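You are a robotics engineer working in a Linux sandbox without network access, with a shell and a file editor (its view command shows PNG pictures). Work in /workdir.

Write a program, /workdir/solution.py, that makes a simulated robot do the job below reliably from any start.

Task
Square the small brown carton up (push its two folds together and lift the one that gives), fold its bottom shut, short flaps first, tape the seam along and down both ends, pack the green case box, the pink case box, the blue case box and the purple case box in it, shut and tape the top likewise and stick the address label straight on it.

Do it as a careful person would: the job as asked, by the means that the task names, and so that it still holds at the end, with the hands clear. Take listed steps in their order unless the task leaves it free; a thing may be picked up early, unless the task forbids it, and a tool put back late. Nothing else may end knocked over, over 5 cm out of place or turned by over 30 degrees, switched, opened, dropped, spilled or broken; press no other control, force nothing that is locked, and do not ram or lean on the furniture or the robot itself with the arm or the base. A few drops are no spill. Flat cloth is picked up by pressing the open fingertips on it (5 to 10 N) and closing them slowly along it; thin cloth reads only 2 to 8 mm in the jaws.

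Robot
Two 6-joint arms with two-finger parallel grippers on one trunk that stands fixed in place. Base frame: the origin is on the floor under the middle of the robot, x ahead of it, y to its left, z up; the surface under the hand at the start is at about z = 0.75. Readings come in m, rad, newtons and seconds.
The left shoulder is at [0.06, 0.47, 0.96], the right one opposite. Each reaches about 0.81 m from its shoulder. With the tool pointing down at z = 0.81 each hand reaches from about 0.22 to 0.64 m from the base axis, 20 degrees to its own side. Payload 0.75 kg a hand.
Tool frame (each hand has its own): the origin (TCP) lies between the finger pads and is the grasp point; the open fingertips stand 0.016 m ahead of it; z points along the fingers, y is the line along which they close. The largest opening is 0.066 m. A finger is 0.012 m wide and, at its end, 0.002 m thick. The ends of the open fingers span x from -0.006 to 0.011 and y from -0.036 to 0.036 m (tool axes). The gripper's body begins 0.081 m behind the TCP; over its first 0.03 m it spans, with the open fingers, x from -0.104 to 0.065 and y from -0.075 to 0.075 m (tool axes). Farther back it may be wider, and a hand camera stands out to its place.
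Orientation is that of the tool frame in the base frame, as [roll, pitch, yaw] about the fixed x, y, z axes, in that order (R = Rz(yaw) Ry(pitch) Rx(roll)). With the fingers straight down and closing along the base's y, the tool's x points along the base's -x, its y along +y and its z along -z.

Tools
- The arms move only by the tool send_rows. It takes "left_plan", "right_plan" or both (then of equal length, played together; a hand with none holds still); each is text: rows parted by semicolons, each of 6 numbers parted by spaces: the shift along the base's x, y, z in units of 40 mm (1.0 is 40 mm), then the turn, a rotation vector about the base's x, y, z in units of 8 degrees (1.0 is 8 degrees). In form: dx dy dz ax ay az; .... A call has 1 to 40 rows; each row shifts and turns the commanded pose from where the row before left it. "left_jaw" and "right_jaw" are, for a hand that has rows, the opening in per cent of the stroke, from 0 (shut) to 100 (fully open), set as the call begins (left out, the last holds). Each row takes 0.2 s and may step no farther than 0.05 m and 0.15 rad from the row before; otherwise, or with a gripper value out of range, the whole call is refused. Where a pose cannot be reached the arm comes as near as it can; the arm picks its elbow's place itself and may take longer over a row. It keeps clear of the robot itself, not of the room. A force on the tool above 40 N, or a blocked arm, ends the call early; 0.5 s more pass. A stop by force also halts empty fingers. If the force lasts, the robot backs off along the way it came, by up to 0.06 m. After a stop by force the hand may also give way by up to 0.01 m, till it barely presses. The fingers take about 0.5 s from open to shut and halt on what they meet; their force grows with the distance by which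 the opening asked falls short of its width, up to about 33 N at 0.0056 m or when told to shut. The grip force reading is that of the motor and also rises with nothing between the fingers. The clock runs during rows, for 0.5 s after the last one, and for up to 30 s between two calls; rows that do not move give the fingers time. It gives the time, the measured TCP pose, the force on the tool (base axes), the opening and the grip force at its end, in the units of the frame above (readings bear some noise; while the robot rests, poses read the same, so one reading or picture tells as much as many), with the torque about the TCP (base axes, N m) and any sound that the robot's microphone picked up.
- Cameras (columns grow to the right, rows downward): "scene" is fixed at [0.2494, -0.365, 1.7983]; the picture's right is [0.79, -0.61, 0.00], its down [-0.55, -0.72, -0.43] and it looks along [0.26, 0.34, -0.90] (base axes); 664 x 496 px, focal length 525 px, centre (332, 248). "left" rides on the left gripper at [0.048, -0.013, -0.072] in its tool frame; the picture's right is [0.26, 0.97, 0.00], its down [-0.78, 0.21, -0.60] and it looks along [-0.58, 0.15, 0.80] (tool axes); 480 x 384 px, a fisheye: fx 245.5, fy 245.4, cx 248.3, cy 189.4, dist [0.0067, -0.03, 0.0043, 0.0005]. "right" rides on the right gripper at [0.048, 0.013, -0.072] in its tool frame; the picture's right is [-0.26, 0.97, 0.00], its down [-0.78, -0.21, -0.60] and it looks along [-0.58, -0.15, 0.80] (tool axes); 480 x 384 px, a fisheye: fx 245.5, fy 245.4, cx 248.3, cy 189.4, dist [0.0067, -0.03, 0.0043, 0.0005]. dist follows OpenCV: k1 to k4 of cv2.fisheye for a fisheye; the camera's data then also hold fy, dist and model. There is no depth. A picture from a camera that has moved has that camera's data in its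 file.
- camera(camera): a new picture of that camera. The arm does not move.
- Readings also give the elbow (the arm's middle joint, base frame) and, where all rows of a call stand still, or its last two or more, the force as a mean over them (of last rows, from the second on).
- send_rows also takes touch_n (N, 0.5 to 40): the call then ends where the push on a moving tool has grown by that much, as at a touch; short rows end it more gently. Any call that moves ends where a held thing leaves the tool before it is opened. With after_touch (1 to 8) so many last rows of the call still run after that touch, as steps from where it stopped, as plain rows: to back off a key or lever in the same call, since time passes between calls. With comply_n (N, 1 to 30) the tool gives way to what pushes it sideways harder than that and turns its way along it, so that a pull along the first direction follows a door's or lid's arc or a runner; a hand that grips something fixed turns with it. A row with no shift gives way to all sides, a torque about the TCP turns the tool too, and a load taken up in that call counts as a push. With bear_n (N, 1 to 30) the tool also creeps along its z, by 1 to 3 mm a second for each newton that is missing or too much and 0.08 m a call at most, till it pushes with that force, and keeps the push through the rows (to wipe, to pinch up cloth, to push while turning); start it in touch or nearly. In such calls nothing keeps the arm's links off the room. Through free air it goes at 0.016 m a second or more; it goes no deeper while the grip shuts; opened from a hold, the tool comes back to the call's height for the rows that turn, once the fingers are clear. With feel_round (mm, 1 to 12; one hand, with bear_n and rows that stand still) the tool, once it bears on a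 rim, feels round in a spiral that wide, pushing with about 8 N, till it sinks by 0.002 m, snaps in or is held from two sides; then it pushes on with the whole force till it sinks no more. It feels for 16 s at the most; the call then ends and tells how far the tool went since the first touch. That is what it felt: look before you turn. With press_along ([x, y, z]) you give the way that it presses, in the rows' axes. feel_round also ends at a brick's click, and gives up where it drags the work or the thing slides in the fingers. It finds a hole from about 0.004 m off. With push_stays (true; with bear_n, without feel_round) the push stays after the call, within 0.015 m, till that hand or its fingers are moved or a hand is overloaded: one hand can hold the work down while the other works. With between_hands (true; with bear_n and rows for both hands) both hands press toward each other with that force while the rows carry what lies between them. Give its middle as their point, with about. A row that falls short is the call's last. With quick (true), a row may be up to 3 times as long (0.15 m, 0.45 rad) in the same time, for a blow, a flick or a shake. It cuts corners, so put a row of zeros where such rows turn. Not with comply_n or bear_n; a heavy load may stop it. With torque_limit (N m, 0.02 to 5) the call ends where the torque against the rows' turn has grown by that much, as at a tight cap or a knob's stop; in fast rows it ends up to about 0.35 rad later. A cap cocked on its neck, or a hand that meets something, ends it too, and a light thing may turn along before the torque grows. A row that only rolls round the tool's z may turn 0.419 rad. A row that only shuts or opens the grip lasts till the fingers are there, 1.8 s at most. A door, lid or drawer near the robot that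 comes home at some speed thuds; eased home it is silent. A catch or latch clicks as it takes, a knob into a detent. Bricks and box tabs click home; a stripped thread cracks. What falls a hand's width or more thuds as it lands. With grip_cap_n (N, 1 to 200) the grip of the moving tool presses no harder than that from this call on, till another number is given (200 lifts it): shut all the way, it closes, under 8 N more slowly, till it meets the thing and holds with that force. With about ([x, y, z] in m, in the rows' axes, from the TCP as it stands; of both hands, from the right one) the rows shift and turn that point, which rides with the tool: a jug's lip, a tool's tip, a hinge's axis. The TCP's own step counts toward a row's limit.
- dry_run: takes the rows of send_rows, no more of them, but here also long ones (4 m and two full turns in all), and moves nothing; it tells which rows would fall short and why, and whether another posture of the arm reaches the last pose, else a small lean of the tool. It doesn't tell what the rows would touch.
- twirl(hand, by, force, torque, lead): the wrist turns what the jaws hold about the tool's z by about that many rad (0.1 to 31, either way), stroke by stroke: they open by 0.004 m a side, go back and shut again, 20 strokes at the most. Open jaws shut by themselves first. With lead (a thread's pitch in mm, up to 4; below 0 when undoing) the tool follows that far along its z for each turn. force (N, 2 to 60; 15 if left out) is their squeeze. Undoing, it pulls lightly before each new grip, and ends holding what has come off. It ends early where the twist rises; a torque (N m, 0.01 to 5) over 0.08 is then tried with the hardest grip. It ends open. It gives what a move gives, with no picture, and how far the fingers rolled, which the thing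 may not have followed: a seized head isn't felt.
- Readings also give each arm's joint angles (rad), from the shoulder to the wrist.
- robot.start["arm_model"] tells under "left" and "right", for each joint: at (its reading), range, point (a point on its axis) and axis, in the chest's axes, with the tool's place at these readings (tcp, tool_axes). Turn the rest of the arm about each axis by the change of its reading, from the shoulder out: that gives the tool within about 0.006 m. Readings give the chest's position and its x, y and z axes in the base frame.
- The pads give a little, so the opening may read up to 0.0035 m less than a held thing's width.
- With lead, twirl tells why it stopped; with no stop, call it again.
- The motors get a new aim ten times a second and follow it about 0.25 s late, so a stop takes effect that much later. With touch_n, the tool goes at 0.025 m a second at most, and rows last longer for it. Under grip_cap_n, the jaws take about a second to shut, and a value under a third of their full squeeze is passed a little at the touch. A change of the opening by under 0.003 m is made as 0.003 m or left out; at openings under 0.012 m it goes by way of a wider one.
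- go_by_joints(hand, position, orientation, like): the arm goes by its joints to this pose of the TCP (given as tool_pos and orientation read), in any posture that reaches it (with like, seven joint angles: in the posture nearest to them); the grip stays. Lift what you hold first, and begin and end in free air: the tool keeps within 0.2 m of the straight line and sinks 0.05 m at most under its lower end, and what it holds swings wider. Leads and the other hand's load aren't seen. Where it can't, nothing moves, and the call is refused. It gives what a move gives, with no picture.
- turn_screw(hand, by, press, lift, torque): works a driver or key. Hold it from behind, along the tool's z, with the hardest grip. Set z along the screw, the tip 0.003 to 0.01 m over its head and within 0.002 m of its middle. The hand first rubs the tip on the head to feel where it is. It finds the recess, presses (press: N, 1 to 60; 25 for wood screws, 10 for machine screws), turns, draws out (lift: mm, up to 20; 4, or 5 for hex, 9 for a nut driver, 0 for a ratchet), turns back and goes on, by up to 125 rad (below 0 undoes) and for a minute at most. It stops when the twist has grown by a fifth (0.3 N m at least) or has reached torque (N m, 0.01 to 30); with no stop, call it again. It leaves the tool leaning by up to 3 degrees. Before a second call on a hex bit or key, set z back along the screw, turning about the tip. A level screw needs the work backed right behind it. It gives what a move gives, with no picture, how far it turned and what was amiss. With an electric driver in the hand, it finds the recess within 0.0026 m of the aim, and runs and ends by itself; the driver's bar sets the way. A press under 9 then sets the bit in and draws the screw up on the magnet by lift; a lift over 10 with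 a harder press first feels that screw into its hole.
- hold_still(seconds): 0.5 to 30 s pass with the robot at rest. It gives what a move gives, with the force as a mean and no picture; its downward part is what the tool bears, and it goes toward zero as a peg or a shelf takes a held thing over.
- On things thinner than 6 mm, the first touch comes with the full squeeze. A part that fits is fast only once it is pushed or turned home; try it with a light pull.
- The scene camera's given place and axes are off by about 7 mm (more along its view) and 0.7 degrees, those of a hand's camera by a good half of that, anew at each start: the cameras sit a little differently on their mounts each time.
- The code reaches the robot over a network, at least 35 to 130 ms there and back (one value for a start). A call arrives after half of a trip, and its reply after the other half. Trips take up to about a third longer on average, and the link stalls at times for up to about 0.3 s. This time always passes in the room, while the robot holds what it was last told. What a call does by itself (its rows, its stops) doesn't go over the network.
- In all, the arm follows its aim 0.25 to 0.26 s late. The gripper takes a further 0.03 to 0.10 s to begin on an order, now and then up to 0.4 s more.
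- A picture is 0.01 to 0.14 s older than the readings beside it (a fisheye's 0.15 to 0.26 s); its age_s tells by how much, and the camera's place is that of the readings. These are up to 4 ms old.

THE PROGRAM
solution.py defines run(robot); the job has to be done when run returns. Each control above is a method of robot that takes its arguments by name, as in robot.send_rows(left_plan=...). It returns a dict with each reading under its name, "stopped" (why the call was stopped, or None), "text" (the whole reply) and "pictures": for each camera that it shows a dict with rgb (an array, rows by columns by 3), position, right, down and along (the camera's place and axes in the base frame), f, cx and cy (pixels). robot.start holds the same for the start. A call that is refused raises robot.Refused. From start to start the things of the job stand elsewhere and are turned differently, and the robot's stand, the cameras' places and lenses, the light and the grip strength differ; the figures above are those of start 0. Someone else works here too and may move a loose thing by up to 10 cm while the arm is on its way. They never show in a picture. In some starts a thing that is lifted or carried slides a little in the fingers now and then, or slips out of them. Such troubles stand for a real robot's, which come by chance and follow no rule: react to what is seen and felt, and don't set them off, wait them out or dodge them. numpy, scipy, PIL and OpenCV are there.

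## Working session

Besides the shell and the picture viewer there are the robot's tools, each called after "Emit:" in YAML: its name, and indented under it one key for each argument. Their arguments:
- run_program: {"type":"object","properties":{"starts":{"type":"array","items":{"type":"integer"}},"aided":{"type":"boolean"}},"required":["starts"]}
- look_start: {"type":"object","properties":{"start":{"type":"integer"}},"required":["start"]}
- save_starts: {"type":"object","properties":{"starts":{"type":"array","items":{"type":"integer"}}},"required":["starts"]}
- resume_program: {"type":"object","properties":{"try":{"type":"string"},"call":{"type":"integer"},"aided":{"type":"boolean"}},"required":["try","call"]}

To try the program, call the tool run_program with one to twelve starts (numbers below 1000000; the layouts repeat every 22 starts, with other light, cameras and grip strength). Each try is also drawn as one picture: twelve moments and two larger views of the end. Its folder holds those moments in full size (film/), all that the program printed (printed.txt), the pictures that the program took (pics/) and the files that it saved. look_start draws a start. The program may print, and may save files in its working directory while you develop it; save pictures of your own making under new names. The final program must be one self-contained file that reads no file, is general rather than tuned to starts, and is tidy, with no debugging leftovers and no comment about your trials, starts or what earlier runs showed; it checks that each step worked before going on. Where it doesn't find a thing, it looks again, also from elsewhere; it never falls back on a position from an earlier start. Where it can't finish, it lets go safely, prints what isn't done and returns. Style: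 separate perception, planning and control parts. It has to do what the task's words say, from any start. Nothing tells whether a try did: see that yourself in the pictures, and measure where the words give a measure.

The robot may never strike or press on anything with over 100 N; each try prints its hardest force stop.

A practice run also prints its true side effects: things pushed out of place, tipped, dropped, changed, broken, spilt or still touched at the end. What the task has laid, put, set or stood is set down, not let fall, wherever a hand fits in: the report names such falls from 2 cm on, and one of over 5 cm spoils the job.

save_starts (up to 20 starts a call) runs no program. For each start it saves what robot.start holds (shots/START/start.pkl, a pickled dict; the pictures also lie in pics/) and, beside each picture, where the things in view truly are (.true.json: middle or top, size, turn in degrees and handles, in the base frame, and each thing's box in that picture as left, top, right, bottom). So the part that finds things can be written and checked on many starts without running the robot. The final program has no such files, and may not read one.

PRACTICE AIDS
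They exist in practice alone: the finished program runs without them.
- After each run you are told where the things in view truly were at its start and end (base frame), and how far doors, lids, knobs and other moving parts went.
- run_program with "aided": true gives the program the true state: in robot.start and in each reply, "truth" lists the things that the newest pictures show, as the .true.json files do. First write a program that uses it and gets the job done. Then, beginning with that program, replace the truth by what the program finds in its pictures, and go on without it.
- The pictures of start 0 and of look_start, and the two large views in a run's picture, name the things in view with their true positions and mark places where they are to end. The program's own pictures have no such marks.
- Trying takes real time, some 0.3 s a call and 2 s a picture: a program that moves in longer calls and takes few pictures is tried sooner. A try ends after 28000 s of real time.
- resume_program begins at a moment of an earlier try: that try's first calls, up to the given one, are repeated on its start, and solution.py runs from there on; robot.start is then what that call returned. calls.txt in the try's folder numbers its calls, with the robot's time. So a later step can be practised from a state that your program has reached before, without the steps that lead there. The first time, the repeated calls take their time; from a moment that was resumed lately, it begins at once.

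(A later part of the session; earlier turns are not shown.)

```bash
cd /workdir; ls; wc -l final/*
```

```text
__pycache__
build.py
exp
final
mk.sh
pics
runs
shots
solution.py
src
start0
tools
view
   149 final/a_geometry.py
   340 final/b_vision.py
   271 final/c_things.py
   212 final/d_planning.py
   232 final/e_control.py
    91 final/f_looking.py
   259 final/g_boxes.py
   237 final/h_erecting.py
   117 final/i_folding.py
   148 final/j_taping.py
    45 final/y_job.py
  2101 total
```

```bash
cd /workdir; cat final/h_erecting.py
```

```text
# ======================================================================================
# The steps: squaring the carton up, standing it on end, sliding it and turning it over
# ======================================================================================

FOLDING_STATION = (0.40, -0.10, 0.0)
PACKING_STATION = (0.40, 0.03, 0.0)
TAPING_STATION = (0.435, -0.16, 55.0)
FLAT_DOUBT = carton_doubt(place=0.004, yaw=1.5)
TUBE_DOUBT = carton_doubt(place=0.012, yaw=4, shear=6, upper=2, lower=2)
STANDING_DOUBT = carton_doubt(place=0.012, yaw=4, shear=3, upper=2, lower=2)


class Erecting(Skill):
    """Brings the carton into shape and into place."""

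    def room_for(self, cartons):
        """How near the other things come to the carton in any of those states."""
        others = Shape.joined([self.world.shape(name) for name in self.scout.lying - {'carton'}])
        return min(others.distance(corners(carton.shape)).min() for carton in cartons)

    @staticmethod
    def opened(flat, angle, shift=0.0):
        """The lying carton with its end walls at that angle to the table, the wall under it shifted along."""
        slide = flat.along * (HALF_WIDTH * (-sin(flat.shear) - cos(angle)) + shift)
        return flat.but(place=(flat.middle + slide)[:2], shear=angle - 90)

    def _shift(self, flat):
        """How far the carton is slid along as it opens, for the right hand to reach over it."""
        return min(0.0, -0.14 - self.opened(flat, 90).middle[1])

    def _squaring_cost(self, flat):
        states = [flat] + [self.opened(flat, angle, self._shift(flat)) for angle in (60, 90, 135)]
        right_tip = flat.middle - flat.along * 0.23
        gun = self.world.shape('gun').distance(right_tip[None] + Z * 0.02)[0]
        return (max(0, 1 - self.room_for(states) / 0.025) * 4 + max(0, 1 - gun / 0.05) * 4 + abs(flat.yaw) / 12
                + abs(flat.middle[0] - 0.42) / 0.04 + max(0, abs(flat.middle[1] + 0.19) - 0.04) / 0.04)

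    def place_flat(self):
        """Slides the flat carton to where both hands reach it and it has room to open."""
        for _ in range(4):
            self.scout.locate('carton', FLAT_DOUBT)
            flat = self.carton
            goals = [flat.but(place=(x, y), yaw=0) for x in (0.385, 0.40, 0.42) for y in np.arange(-0.28, -0.05, 0.03)]
            goal = min(goals, key=lambda g: self._squaring_cost(g) + 3 * norm(g.middle - flat.middle))
            if self._squaring_cost(flat) < self._squaring_cost(goal) + 0.8:
                return
            self.scout.park('left')
            spot = np.r_[(flat.middle - flat.along * 0.02)[:2], TABLE + 2 * CARD]
            numbers = self.drag('right', 'carton', spot, np.r_[goal.middle[:2], 0], 9)
            self.world.expect('carton', numbers, FLAT_DOUBT * 4)
            self.scout.park('right')
            self.scout.look('scene')

    def square(self):
        """The left fingers stop the fold that lies on the table while the right ones push the other fold toward
        it and lift it. The walls are then bent well past upright, so that they spring back to square."""
        body, flat = self.body, self.carton
        shift, along = self._shift(flat), flat.along

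        def foot(offset):
            return np.r_[self.opened(self.carton, 90).middle[:2], TABLE] + along * offset

        def stop(lean, moved=0.0, height=0.0):
            axes = frame(-flat.up * 0.18 - along * sin(lean) - Z * cos(lean), -flat.up)
            return with_tip(foot(HALF_LENGTH + 0.006 + moved + felt['left']) + Z * height, axes)

        def lifter(angle, lean, moved=0.0, height=0.0, contact=0.011):
            fold = foot(moved + felt['right'] - HALF_LENGTH - 0.17 * cos(angle)) + Z * (0.005 + 0.17 * sin(angle) + height)
            axes = frame(along * sin(lean) - Z * cos(lean) - flat.up * np.interp(angle, (25, 90), (0, 0.25)), flat.up)
            return fold - axes @ [-0.006 - 0.287 * contact, 0, TIP - contact], axes

        def both(angle, force, lean=5, share=0.0, stop_lean=24, stop_press=10.0, press=0.0, height=0.0):
            left = (*stop(stop_lean, shift * share, 0.003 * (share > 0)), -along * force - Z * stop_press)
            return left, (*lifter(angle, lean, shift * share, height), along * force - Z * press)

        def go(*steps, speed=0.05):
            body.move(speed, 25, left=[left for left, _ in steps], right=[right for _, right in steps])

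        def outside(height):
            return {'left': stop(24, 0.008, height), 'right': lifter(2, 5, -0.008, height)}

        felt = dict.fromkeys(HANDS, 0.0)
        for hand in HANDS:
            body.approach(hand, lambda: [outside(0.05)[hand], outside(0.015)[hand]], [(0,)], 0)
        self.refine(FLAT_DOUBT, 'left', 'right', 'scene')
        body.move(**outside(0.012))
        body.settle(*HANDS)
        body.move(0.02, **{hand: (*pose, -2 * Z) for hand, pose in outside(0).items()})
        go(both(2, 7, stop_press=2, press=2), speed=0.02)
        felt = {hand: (arm.pose[0] - arm.wanted[0]) @ along for hand, arm in self.arms.items()}
        go(both(2, 12, press=1), both(5, 16), both(9, 18), both(14, 20), both(20, 20), both(27, 14), speed=0.035)
        go(both(38, 9, stop_press=4))
        if (self.arms['right'].pose[0] - self.arms['right'].wanted[0]) @ along > 0.006:
            raise Trouble('the fold did not give')
        go(both(45, 7, 0, 0.45, stop_press=0), both(55, 6, -8, 1, 30, 0), both(65, 5, -18, 1, 36, 0, 2),
           both(74, 4, -25, 1, 44, 0, 4), both(80, 3, -30, 1, 50, 0, 6, -0.002), both(88, 3, -32, 1, 50, 0, 10, -0.004))
        away = stop(50, shift + 0.03, 0.015)
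        body.move(left=[away, shifted(away, along * 0.09 + Z * 0.05)])
        over = [(*lifter(angle, -32, shift, -0.004), along * 3 - Z * 10) for angle in (97, 105, 113, 120, 128, 137)]
        body.move(0.04, right=over, rest=7)
        back = ((130, -30, 0), (118, -30, 0), (105, -28, 0), (95, -20, 0.002), (84, -10, 0.01))
        body.move(0.025, right=[lifter(angle, lean, shift, height) for angle, lean, height in back])
        body.move(right=shifted(self.arms['right'].wanted, -along * 0.04 + Z * 0.05))
        self.scout.lying.discard('carton')
        self.world.expect('carton', self.opened(self.carton, 90, shift).numbers, TUBE_DOUBT)
        self.scout.park(*HANDS)
        self.scout.locate('carton', TUBE_DOUBT)

    def stand_up(self):
        """Pinches the topmost bottom flap, lifts the carton by it and swings it upright about its far lower edge."""
        body, tube, arm = self.body, self.carton, self.arms['right']
        goal = self.station(tube.but(roll=0, shear=0), FOLDING_STATION)
        foot = goal.at(0, HALF_WIDTH + 0.002, -LONG_RIM - FLAP)
        to_pinch = np.array([0.174, 0, 0.105 + LONG_RIM + FLAP])

        def make(yaw, flip, last_bend):
            def hand(place, carton_yaw, roll, bend):
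                return place, rz(carton_yaw) @ ry(roll + bend) @ rx(yaw) @ frame(-Z, flip * X)

            start = self.carton.at(0, -0.087, 0.105)
            hanging = foot + rz(goal.yaw) @ ry(-38) @ to_pinch + Z * 0.012
            poses = [hand(start + (hanging - start) * [share, share, min(1, 1.2 * share)], tube.yaw + (goal.yaw - tube.yaw) * share,
                          52 * share - 90, 12 * (1 - share)) for share in np.linspace(0, 1, 5)]
            poses += [hand(foot + rz(goal.yaw) @ ry(38 * share - 38) @ (to_pinch - X * 0.05 * sin(last_bend * share)) - Z * 0.002,
                           goal.yaw, 38 * share - 38, -last_bend * share) for share in np.linspace(0, 1, 5)]
            return [backed(poses[0], 0.075), *poses, backed(poses[-1], 0.065)]

        options = [(abs(yaw - 25) / 40 + bend / 15, yaw, flip, bend) for yaw in (15, 25, 35, 45) for flip in (1, -1) for bend in (0, 8, 16)]
        arguments = body.approach('right', make, options, 0.046, without=['carton'])
        self.refine(TUBE_DOUBT / 3, 'right', 'scene')
        poses = make(*arguments)
        body.move(right=poses[:2])
        body.settle('right')
        body.move(jaws={'right': 0}, grip=10, rest=1.4)
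        body.move(0.06, 17, right=poses[2:-1], rest=0.4)
        body.move(jaws={'right': 0.05}, rest=0.6)
        body.move(right=poses[-1], grip=200)
        self.world.expect('carton', goal.numbers, STANDING_DOUBT)
        self.scout.park('right')
        self.scout.locate('carton', STANDING_DOUBT)

    def station(self, carton, wish):
        """The carton at that station (x, y, yaw), or as near to it as other things allow."""
        tried = [carton.but(place=(wish[0] + dx, wish[1] + dy), yaw=wish[2]) for dx in (0, -0.015) for dy in (0, -0.02, -0.04, 0.02, 0.04)]
        return min(tried, key=lambda c: max(0, 0.03 - self.room_for([c])) * 4 + norm(c.middle[:2] - wish[:2]))

    def moved_to(self, goal):
        """Expects the carton there, with the boxes in it."""
        now = self.carton
        for colour in set(COLOURS) - self.scout.lying:
            self.world.forget(colour)
        self.world.expect('carton', goal.numbers, self.world.doubt('carton'))

    def slide(self, wish):
        """Takes the standing carton between two fingertips on its end walls and slides it to the station."""
        for _ in range(4):
            self.scout.examine(self.doubt)
            now = self.carton
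            goal = self.station(now.but(shear=0), wish)
            if norm(goal.middle - now.middle) < 0.012 and abs(goal.yaw - now.yaw) < 4 and abs(now.shear) < 3:
                return
            self._slide(now, goal)
        raise Trouble('the carton does not stay where it is put')

    def _slide(self, now, goal):
        """While no flaps keep the walls square, the jaws are open, and their four fingertips true the walls up."""
        loose = max(now.upper.max(), now.lower.max()) < 45
        body, shares = self.body, (0, 0, 0.25, 0.5, 0.75, 1, 1)
        gaps_, forces = (0.025, 0, 0, 0, 0, 0, 0.025), (0, 8, 8, 8, 8, 8, 0)

        def states(start):
            return [Carton(start.numbers + (goal.numbers - start.numbers) * share) for share in shares]

        def way(hand, cartons, follow, offset, pitch, roll):
            poses = []
            for carton, gap, force in zip(cartons, gaps_, forces):
                out = carton.along * SIDE[hand]
                axes = pointing(rz(offset - (1 - follow) * carton.yaw) @ -out, pitch, roll)
                poses.append((*with_tip(carton.middle + out * (HALF_LENGTH + CARD + 0.002 + gap), axes), -out * force))
            return poses

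        cartons, chosen, opening = states(now), {}, 0
        options = [(abs(1 - follow) + abs(pitch - 35) / 40 + abs(offset) / 40, follow, offset, pitch, roll)
                   for follow in (1, 0.7, 0.45, 0.25) for offset in (0, -12, 12) for pitch in (25, 35, 45) for roll in (0, 90, -90)]
        if loose:
            options, opening = [(abs(pitch - 25) / 40, 1, -0.3 * now.shear, pitch, 0) for pitch in (15, 25, 35)], WIDE
        for hand in HANDS:
            make = functools.partial(way, hand, cartons)
            fit = clear_options(hand, make, options, [carton.shape for carton in cartons], opening, 0.002, 0.02)
            chosen[hand] = body.approach(hand, make, fit, opening, without=['carton', OTHER[hand]])
        self.confirm()
        ways = {hand: way(hand, states(self.carton), *chosen[hand]) for hand in HANDS}
        body.move(0.03, **{hand: poses[1] for hand, poses in ways.items()}, rest=0.2)
        body.move(0.05, 15, **{hand: poses[2:-1] for hand, poses in ways.items()}, rest=0.4)
        body.move(0.03, **{hand: poses[-1] for hand, poses in ways.items()})
        self.moved_to(goal)
        self.scout.park(*HANDS)

    @property
    def doubt(self):
        return carton_doubt(place=0.008, yaw=3, shear=4 if self.carton.upper.max() < 45 else 1.5, upper=2 * (self.carton.upper.min() < 85))

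    def turn_over(self):
        """Clasps the end walls between both hands' open fingertips, lifts the carton and rolls it half round."""
        body = self.body
        self.scout.examine(self.doubt)
        now = self.carton
        goal = self.station(now.but(upper=now.lower[[0, 3, 2, 1]], lower=90), PACKING_STATION)
        high = TABLE + math.hypot(LONG_RIM + FLAP, HALF_WIDTH + CARD) + 0.015
        keys = [(0.025, 0, 0, 0, 0), (0, 0, 0, 0, 9), (0, 0, 0, 1, 9), *[(0, roll, roll / 180, 1, 9) for roll in range(15, 181, 15)],
                (0, 180, 1, 0.1, 9), (0, 180, 1, 0, 9), (0.025, 180, 1, 0, 0)]

        def way(hand, start, flip, pitch, last_pitch):
            poses = []
            for gap, roll, share, lift, force in keys:
                middle = start.middle + (goal.middle - start.middle) * share
                middle[2] += (high - middle[2]) * lift
                axes = rz(start.yaw + (goal.yaw - start.yaw) * share) @ ry(roll)
                out = axes @ Y * SIDE[hand]
                hand_axes = axes @ pointing(-Y * SIDE[hand], (pitch if roll < 90 else last_pitch) * cos(roll), flip)
                poses.append((*with_tip(middle + out * (HALF_LENGTH + CARD + 0.002 + gap), hand_axes), -out * force))
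            return poses

        options = [((pitch + last) / 60, flip, pitch, last) for flip in (0, 180) for pitch in (10, 20, 30) for last in (15, 25, 35)]
        chosen = {hand: body.approach(hand, functools.partial(way, hand, now), options, WIDE, without=['carton', OTHER[hand]])
                  for hand in HANDS}
        self.confirm()
        ways = {hand: way(hand, self.carton, *chosen[hand]) for hand in HANDS}
        body.move(0.03, **{hand: poses[1] for hand, poses in ways.items()}, rest=0.4)
        body.move(0.04, 22, **{hand: poses[2:-2] for hand, poses in ways.items()})
        body.move(0.02, **{hand: shifted(poses[-2], -Z * 0.002) for hand, poses in ways.items()}, rest=0.2)
        body.move(0.02, **{hand: poses[-1] for hand, poses in ways.items()})
        self.moved_to(goal)
        self.scout.park(*HANDS)
        self.scout.locate('carton', self.doubt)
```

```bash
cd /workdir; cat final/a_geometry.py final/c_things.py
```

```text
"""Squares up a flat carton, tapes its bottom, packs four boxes, tapes its top and labels it.

Parts: geometry and the arm's model; perception (edge models fitted to pictures);
planning (hand poses and free ways); control (moves, presses); the steps of the job.
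Lengths are in metres, angles in degrees unless they are joint angles or rotation vectors.
"""
import copy
import functools
import heapq
import itertools
import math

import cv2
import numpy as np
from scipy.linalg import block_diag
from scipy.spatial.distance import cdist
from scipy.spatial.transform import Rotation

# ======================================================================================
# Geometry
# ======================================================================================

X, Y, Z = np.eye(3)
TABLE = 0.75
HANDS = ('left', 'right')
SIDE = {'left': 1, 'right': -1}
OTHER = {'left': 'right', 'right': 'left'}


class Trouble(Exception):
    """A step could not be done."""


def sin(a):
    return math.sin(math.radians(a))


def cos(a):
    return math.cos(math.radians(a))


def norm(v):
    return float(np.linalg.norm(v))


def unit(v):
    return np.asarray(v, float) / norm(v)


def level(v):
    return unit([v[0], v[1], 0.0])


def heading(v):
    return math.degrees(math.atan2(v[1], v[0]))


def wrap(a, period=360.0):
    return (a + period / 2) % period - period / 2


def rx(a):
    return np.array([[1, 0, 0], [0, cos(a), -sin(a)], [0, sin(a), cos(a)]])


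def ry(a):
    return np.array([[cos(a), 0, sin(a)], [0, 1, 0], [-sin(a), 0, cos(a)]])


def rz(a):
    return np.array([[cos(a), -sin(a), 0], [sin(a), cos(a), 0], [0, 0, 1]])


def turn(vector):
    return cv2.Rodrigues(np.asarray(vector, float))[0]


def rotvec(R):
    return Rotation.from_matrix(R).as_rotvec()


def frame(z, y):
    """Axes with the given z, and y as near to the given one as can be."""
    z = unit(z)
    y = unit(y - z * np.dot(y, z))
    return np.column_stack([np.cross(y, z), y, z])


# ---- The arms: six joints each, the last three meeting in the wrist ---------------------

UPPER_ARM = np.array([0.06, 0.0, 0.30])
FOREARM = 0.30
WRIST_TO_TCP = 0.20
LINK_TO_TOOL = np.array([[0, 0, 1], [0, 1, 0], [-1, 0, 0.0]])
JOINT_MIN = np.array([-3.054, -1.815, 0.035, -3.054, -1.832, -3.054])
JOINT_MAX = np.array([3.054, 1.221, 3.106, 3.054, 2.199, 3.054])


def shoulder(hand):
    return np.array([0.06, 0.47 * SIDE[hand], 0.96])


def chain(hand, q):
    """The tool's pose, and a point on each joint's axis with that axis."""
    way = -SIDE[hand]
    a = np.degrees(q)
    R1 = rz(way * a[0])
    elbow = shoulder(hand) + R1 @ ry(a[1]) @ UPPER_ARM
    R3 = R1 @ ry(a[1] + a[2] - 90)
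    wrist = elbow + R3[:, 0] * FOREARM
    R4 = R3 @ rx(way * a[3])
    R6 = R4 @ ry(a[4]) @ rx(way * a[5])
    points = np.array([shoulder(hand), shoulder(hand), elbow, wrist, wrist, wrist])
    axes = np.array([way * Z, R1[:, 1], R1[:, 1], way * R3[:, 0], R4[:, 1], way * R6[:, 0]])
    return (wrist + R6[:, 0] * WRIST_TO_TCP, R6 @ LINK_TO_TOOL), points, axes


def fk(hand, q):
    return chain(hand, q)[0]


def stretch(hand, pose):
    """How far the wrist is from the shoulder."""
    return norm(pose[0] - WRIST_TO_TCP * pose[1][:, 2] - shoulder(hand))


def ik(hand, pose):
    """All joint angles within range that give the pose, elbow up."""
    p, R = pose
    way = -SIDE[hand]
    w = p - WRIST_TO_TCP * R[:, 2] - shoulder(hand)
    out, far, upper = math.hypot(w[0], w[1]), norm(w), norm(UPPER_ARM)
    if not 0.05 < far < upper + FOREARM:
        return []
    rise = math.atan2(w[2], out) + math.acos((upper ** 2 + far ** 2 - FOREARM ** 2) / (2 * upper * far))
    q2 = math.pi / 2 - rise - math.atan2(UPPER_ARM[0], UPPER_ARM[2])
    dip = math.atan2(upper * math.sin(rise) - w[2], out - upper * math.cos(rise))
    M = (rz(heading(w)) @ ry(math.degrees(dip))).T @ R @ LINK_TO_TOOL.T
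    found = []
    for g in (1, -1):
        q = np.array([way * math.radians(heading(w)), q2, dip + math.pi / 2 - q2,
                      way * math.atan2(g * M[1, 0], -g * M[2, 0]),
                      g * math.acos(np.clip(M[0, 0], -1, 1)),
                      way * math.atan2(g * M[0, 1], g * M[0, 2])])
        if (q >= JOINT_MIN).all() and (q <= JOINT_MAX).all():
            found.append(q)
    return found


# ---- The things of the job; the numbers of each begin with x, y, height and yaw ----------

CARD = 0.0035
HALF_LENGTH, HALF_WIDTH = 0.120, 0.085
LONG_RIM, SHORT_RIM = 0.0505, 0.047
FLAP = 0.085
LEFT, NEAR, RIGHT, FAR = range(4)
CARTON_NUMBERS = {'place': [0, 1], 'lift': 2, 'yaw': 3, 'roll': 4, 'shear': 5, 'upper': [6, 7, 8, 9],
                  'short': [6, 8], 'long': [7, 9], 'lower': [10, 11, 12, 13]}
BOX = np.array([0.100, 0.054, 0.038])
COLOURS = ('green', 'pink', 'blue', 'purple')
LABEL = np.array([0.114, 0.076])
LABEL_ON_FEEDER = np.array([-0.026, 0.0, 0.0752])


class Carton:
    """The carton, from x, y, lift, yaw, roll, shear and the angles of its four upper and four lower flaps.

    At roll 0 it stands on an end, its long way along the yawed y axis. At roll -90 it lies on a long wall with
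    the 'upper' flaps toward the robot. Shear is 0 when it is square and -88 when it is flat. A flap is at 0 in
    line with its wall and at 90 when shut. The lowest point is `lift` above the table."""

    def __init__(self, numbers):
        self.numbers = np.array(numbers, float)
        x, y, lift, self.yaw, self.roll, self.shear = self.numbers[:6]
        self.upper, self.lower = self.numbers[6:10], self.numbers[10:]
        self.along, self.near, self.up = (rz(self.yaw) @ ry(self.roll) @ np.column_stack([Y, -X, Z])).T
        side, end = self.along, self.near * cos(self.shear) - self.along * sin(self.shear)
        end_out = self.along * cos(self.shear) + self.near * sin(self.shear)
        walls = np.array([side * HALF_LENGTH, end * HALF_WIDTH, -side * HALF_LENGTH, -end * HALF_WIDTH])
        out, halves = np.array([end_out, self.near, -end_out, -self.near]), np.roll(walls, -1, 0)
        rims = np.array([[SHORT_RIM], [LONG_RIM]] * 2) * self.up
        panels = [np.stack([walls - halves - rims + out * CARD / 2, 2 * halves, 2 * rims], 1)]
        halves = halves * (1 - 0.003 / np.linalg.norm(halves, axis=1, keepdims=True))
        for way, angles in ((1, self.upper), (-1, self.lower)):
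            c, s = np.cos(np.radians(angles))[:, None], np.sin(np.radians(angles))[:, None]
            corner = walls - halves + way * rims + (out * c + way * self.up * s) * CARD / 2
            panels.append(np.stack([corner, 2 * halves, FLAP * (way * self.up * c - out * s)], 1))
        shape = Shape(np.concatenate(panels), ['card'] * 12, [CARD] * 12)
        heights = shape.panels[:, :, 2]
        lowest = (heights[:, 0] + np.minimum(heights[:, 1:], 0).sum(1) - np.abs(shape.normals[:, 2]) * CARD / 2).min()
        self.middle = np.array([x, y, TABLE + lift - lowest])
        self.shape = shape.placed(self.middle, np.eye(3))
        self.hinges, self.out = self.middle + walls + rims, out

    def at(self, along, near, up):
        return self.middle + self.along * along + self.near * near + self.up * up

    def on_flap(self, flap, angle, radius, gap=0.0):
        """The point over the middle of an upper flap's outer face, were it at that angle, and the face's normal."""
        normal = self.out[flap] * cos(angle) + self.up * sin(angle)
        return self.hinges[flap] + radius * (self.up * cos(angle) - self.out[flap] * sin(angle)) + (CARD + gap) * normal, normal

    def but(self, **changes):
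        """The same carton with some of its numbers changed."""
        numbers = self.numbers.copy()
        for name, value in changes.items():
            numbers[CARTON_NUMBERS[name]] = value
        return Carton(numbers)


def carton_doubt(**doubts):
    doubt = np.zeros(14)
    for name, value in doubts.items():
        doubt[CARTON_NUMBERS[name]] = value
    return doubt


def carton_shape(numbers):
    return Carton(numbers).shape


def rigid_pose(numbers):
    """The pose of a rigid thing, from x, y, z, yaw, pitch and roll."""
    return np.array(numbers[:3]), rz(numbers[3]) @ ry(numbers[4]) @ rx(numbers[5])


def rigid_numbers(pose):
    return np.r_[pose[0], Rotation.from_matrix(pose[1]).as_euler('ZYX', degrees=True)]


def rigid(shape):
    return lambda numbers: shape.placed(*rigid_pose(numbers))


# The tape gun's frame has its origin in the roller; the handle lies along -x, and the tape runs under -y.
GUN_ROLL = np.array([-0.105, 0.0595, 0.0])
GUN_HANDLE = np.array([-0.230, 0.034, 0.0])
GUN_HEIGHT = TABLE + 0.029
GUN = Shape.joined([Shape.drum(GUN_ROLL, 0.054, 0.048, 'tape', 18), Shape.drum(GUN_ROLL, 0.038, 0.050, 'red'),
                    Shape.block(GUN_HANDLE, (0.127, 0.019, 0.029), 'red'), Shape.drum((0, 0, 0), 0.0115, 0.052, 'dark', 8)])
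FEEDER = Shape.joined([Shape.block((0.0045, 0, 0.0368), (0.107, 0.118, 0.0736), 'slate'),
                       Shape([(LABEL_ON_FEEDER - [*LABEL / 2, 0], LABEL[0] * X, LABEL[1] * Y)], ['white'], [0])])
SHAPES = {'gun': GUN, 'feeder': FEEDER, **{colour: Shape.block((0, 0, 0), BOX, colour) for colour in COLOURS}}
BUILD = {'carton': carton_shape, **{name: rigid(shape) for name, shape in SHAPES.items()}}


def fit_held(view, name, pose, pivot, doubt, turns):
    """The pose of a held thing as the hand's own camera shows it, or None. It may have shifted and turned about
    the pivot as far as `doubt` tells (both in its own frame); the search starts from each of the turns."""
    def moved(numbers):
        axes = turn(np.radians(numbers[3:]))
        return pose[0] + pose[1] @ (pivot + numbers[:3] - axes @ pivot), pose[1] @ axes

    models = {name: (lambda numbers: SHAPES[name].placed(*moved(numbers)), np.zeros(6), np.arange(6))}
    covariance = np.diag(np.r_[PICTURE_DOUBT['left'] / 3, doubt] ** 2)
    fits = [Fit(view, models, np.zeros(12), covariance, (26, 18, 12, 8, 5, 4), np.r_[np.zeros(9), start]) for start in turns]
    best = max(fits, key=lambda fit: fit.match(name) * fit.agreed[name])
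    return moved(best.numbers(name)) if best.agreed[name] >= 12 and best.match(name) > 0.35 else None


# ---- What is known -----------------------------------------------------------------------

JOINT_DOUBT = np.radians([1.2, 0.7, 0.9, 3.0, 2.0, 3.0])
JOINT_DRIFT = math.radians(0.05)
MOUNT_DOUBT = np.r_[np.radians([0.45] * 3), [0.004] * 3]
SCENE_DOUBT = np.r_[np.radians([0.7] * 3), [0.009] * 3]
PICTURE_DOUBT = {'left': np.r_[np.radians([0.3] * 3), [0.0015] * 3], 'scene': np.r_[np.radians([0.03] * 3), [0.0005] * 3]}
PICTURE_DOUBT['right'] = PICTURE_DOUBT['left']


class World:
    """One estimate, as a Kalman filter, of the joints' offsets, the cameras' mounts and the things' numbers."""

    def __init__(self):
        self.mean, self.covariance = np.zeros(0), np.zeros((0, 0))
        self.slots, self.things, self.whites = {}, {}, {}
        self._add('scene', np.zeros(6), SCENE_DOUBT)
        for hand in HANDS:
            self._add(hand, np.zeros(12), np.r_[JOINT_DOUBT, MOUNT_DOUBT])

    def _add(self, name, values, doubt):
        self.slots[name] = len(self.mean) + np.arange(len(values))
        self.mean = np.r_[self.mean, values]
        self.covariance = block_diag(self.covariance, np.diag(np.square(doubt)))

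    def forget(self, name):
        if self.things.pop(name, None):
            kept = np.delete(np.arange(len(self.mean)), self.slots.pop(name))
            self.mean, self.covariance = self.mean[kept], self.covariance[np.ix_(kept, kept)]
            self.slots = {other: np.searchsorted(kept, slot) for other, slot in self.slots.items()}

    def expect(self, name, numbers, doubt):
        """Sets a thing's numbers anew, each with how far it may be off (0: not at all)."""
        self.forget(name)
        free = np.flatnonzero(doubt)
        self.things[name] = (np.array(numbers, float), free)
        self._add(name, np.array(numbers, float)[free], np.array(doubt, float)[free])

    def __contains__(self, name):
        return name in self.things

    def __getitem__(self, name):
        numbers, free = self.things[name]
        numbers = numbers.copy()
        numbers[free] = self.mean[self.slots[name]]
        return numbers

    def doubt(self, name):
        numbers, free = self.things[name]
        doubt = np.zeros(len(numbers))
        doubt[free] = np.sqrt(np.diag(self.covariance)[self.slots[name]])
        return doubt

    def shape(self, name):
        return BUILD[name](self[name])

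    def offsets(self, hand):
        """What has to be added to an arm's joint readings."""
        return self.mean[self.slots[hand][:6]]

    def unsure(self, hand):
        """The greatest doubt, in degrees, that is left about an arm's offsets."""
        return math.degrees(math.sqrt(np.diag(self.covariance)[self.slots[hand][:6]].max()))

    def view(self, camera, picture, joints=None):
        """The picture at the camera's estimated pose. Its `lever` tells how that pose hangs on the estimate."""
        u, _, vt = np.linalg.svd(np.column_stack([picture['right'], picture['down'], picture['along']]))
        place, axes, own = np.array(picture['position'], float), u @ vt, self.mean[self.slots[camera]]
        if camera == 'scene':
            place, axes, lever = place + own[3:], turn(own[:3]) @ axes, np.eye(6)
        else:
            read_at, read_axes = fk(camera, joints)
            (at, tool), points, joint_axes = chain(camera, joints + own[:6])
            place = at + tool @ (read_axes.T @ (place - read_at) + own[9:])
            axes = tool @ turn(own[6:9]) @ read_axes.T @ axes
            lever = np.hstack([np.vstack([joint_axes.T, np.cross(joint_axes, place - points).T]), block_diag(tool, tool)])
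        view = View(picture, (place, axes), self.whites.get(camera))
        view.camera, view.lever = camera, lever
        self.whites[camera] = view.white
        return view

    def _fit(self, view, names, reaches=None, start=None):
        """A fit of those things to the view; also how its unknowns hang on the estimate, and their covariance."""
        link = np.zeros((6, len(self.mean)))
        link[:, self.slots[view.camera]] = view.lever
        slots = np.concatenate([self.slots[name] for name in names])
        link = np.vstack([link, np.eye(len(self.mean))[slots]])
        covariance = link @ self.covariance @ link.T
        covariance[:6, :6] += np.diag(PICTURE_DOUBT[view.camera] ** 2)
        if reaches is None:
            unsure = view.focal[0] * math.sqrt(np.trace(covariance[:3, :3])) > 6 or max(self.doubt(n)[4:].max() for n in names) > 3.5
            reaches = ((24, 16) if unsure else ()) + (12, 8, 5, 3, 3)
        mean = np.r_[np.zeros(6), self.mean[slots]]
        models = {name: (BUILD[name], self[name], self.things[name][1]) for name in names}
        state = np.concatenate([view.fix] + [(start or {}).get(n, self[n])[self.things[n][1]] for n in names])
        return Fit(view, models, mean, covariance, reaches, state), link, covariance

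    def _slid(self, view, name):
        """The thing's numbers, with its place and yaw searched for as widely as they are in doubt."""
        numbers, doubt, shape = self[name], self.doubt(name), self.shape(name)
        if doubt[:2].max() > 0.007:
            middle = np.r_[numbers[:2], shape.panels[:, 0, 2].mean()]
            numbers[[0, 1, 3]] += slide_to_fit(view, shape, middle, 2.5 * doubt[:2].max(), min(90, 2.5 * doubt[3]))
        return numbers

    def learn(self, view):
        """Takes in a view. Gives for each thing True (seen), False (not where it should be) or None (hidden)."""
        verdict, names = {}, list(self.things)
        if view.camera in HANDS:
            self.covariance[self.slots[view.camera][:6], self.slots[view.camera][:6]] += JOINT_DRIFT ** 2
        start = {name: self._slid(view, name) for name in names}
        while names:
            fit, link, before = self._fit(view, names, start=start)
            doubtful = [name for name in names if fit.match(name) < 0.5 and fit.shown[name]]
            if not doubtful:
                verdict.update({name: fit.agreed[name] >= 14 or None for name in names})
                gain = self.covariance @ link.T @ np.linalg.inv(before)
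                self.mean = self.mean + gain @ (fit.state - fit.mean)
                self.covariance = self.covariance - gain @ (before - fit.covariance) @ gain.T
                view.fix = fit.state[:6].copy()
                break
            if max(fit.agreed[name] * (name not in doubtful) for name in names) < 40:
                doubtful = [min(doubtful, key=fit.match)]
            verdict.update({name: False if fit.shown[name] >= 20 else None for name in doubtful})
            names = [name for name in names if name not in doubtful]
        return verdict

    def best_guess(self, view, name, guesses, doubt):
        """Fits each guess at a thing's numbers to the view; gives the best numbers, or None if none will do."""
        trial, best, numbers = copy.deepcopy(self), 0.0, None
        for guess in guesses:
            trial.expect(name, guess, doubt)
            fit = trial._fit(view, [name], (10, 6, 4, 3), {name: trial._slid(view, name)})[0]
            score = fit.match(name) ** 3 * fit.agreed[name]
            if score > best and fit.match(name) > 0.65 and fit.agreed[name] >= 20:
                best, numbers = score, fit.numbers(name)
        return numbers

    def find(self, view, name):
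        """Looks all over a view for a thing as it lies at the start. Tells whether it was found."""
        if name == 'carton':
            doubt = carton_doubt(place=0.04, yaw=14)
            guesses = [[*at[:2], 0, 0, -90, -88] + [0] * 8 for at in patches(view, 'card', TABLE, 0.20, 1)]
        elif name == 'gun':
            doubt = [0.007, 0.007, 0, 10, 0, 0]
            guesses = [[*(at - rz(yaw) @ GUN_ROLL)[:2], GUN_HEIGHT, yaw, 0, 0] for yaw in range(0, 360, 20)
                       for at in patches(view, 'tape', TABLE + 0.05, 0.08, 1, 'red')]
        elif name == 'feeder':
            doubt = [0.018, 0.018, 0, 10, 0, 0]
            guesses = [[*at[:2], TABLE, yaw, 0, 0] for at in patches(view, 'slate', TABLE + 0.07, 0.10, 5, 'white')
                       for yaw in (-20, 20)]
        else:
            doubt = [0.016, 0.016, 0, 40, 0, 0]
            guesses = [[*at[:2], TABLE + BOX[2] / 2, 0, 0, 0] for at in patches(view, name, TABLE + 0.035, 0.06, 3, 'white')]
        numbers = self.best_guess(view, name, guesses, doubt)
        if numbers is not None:
            self.expect(name, numbers, doubt)
        return numbers is not None
```

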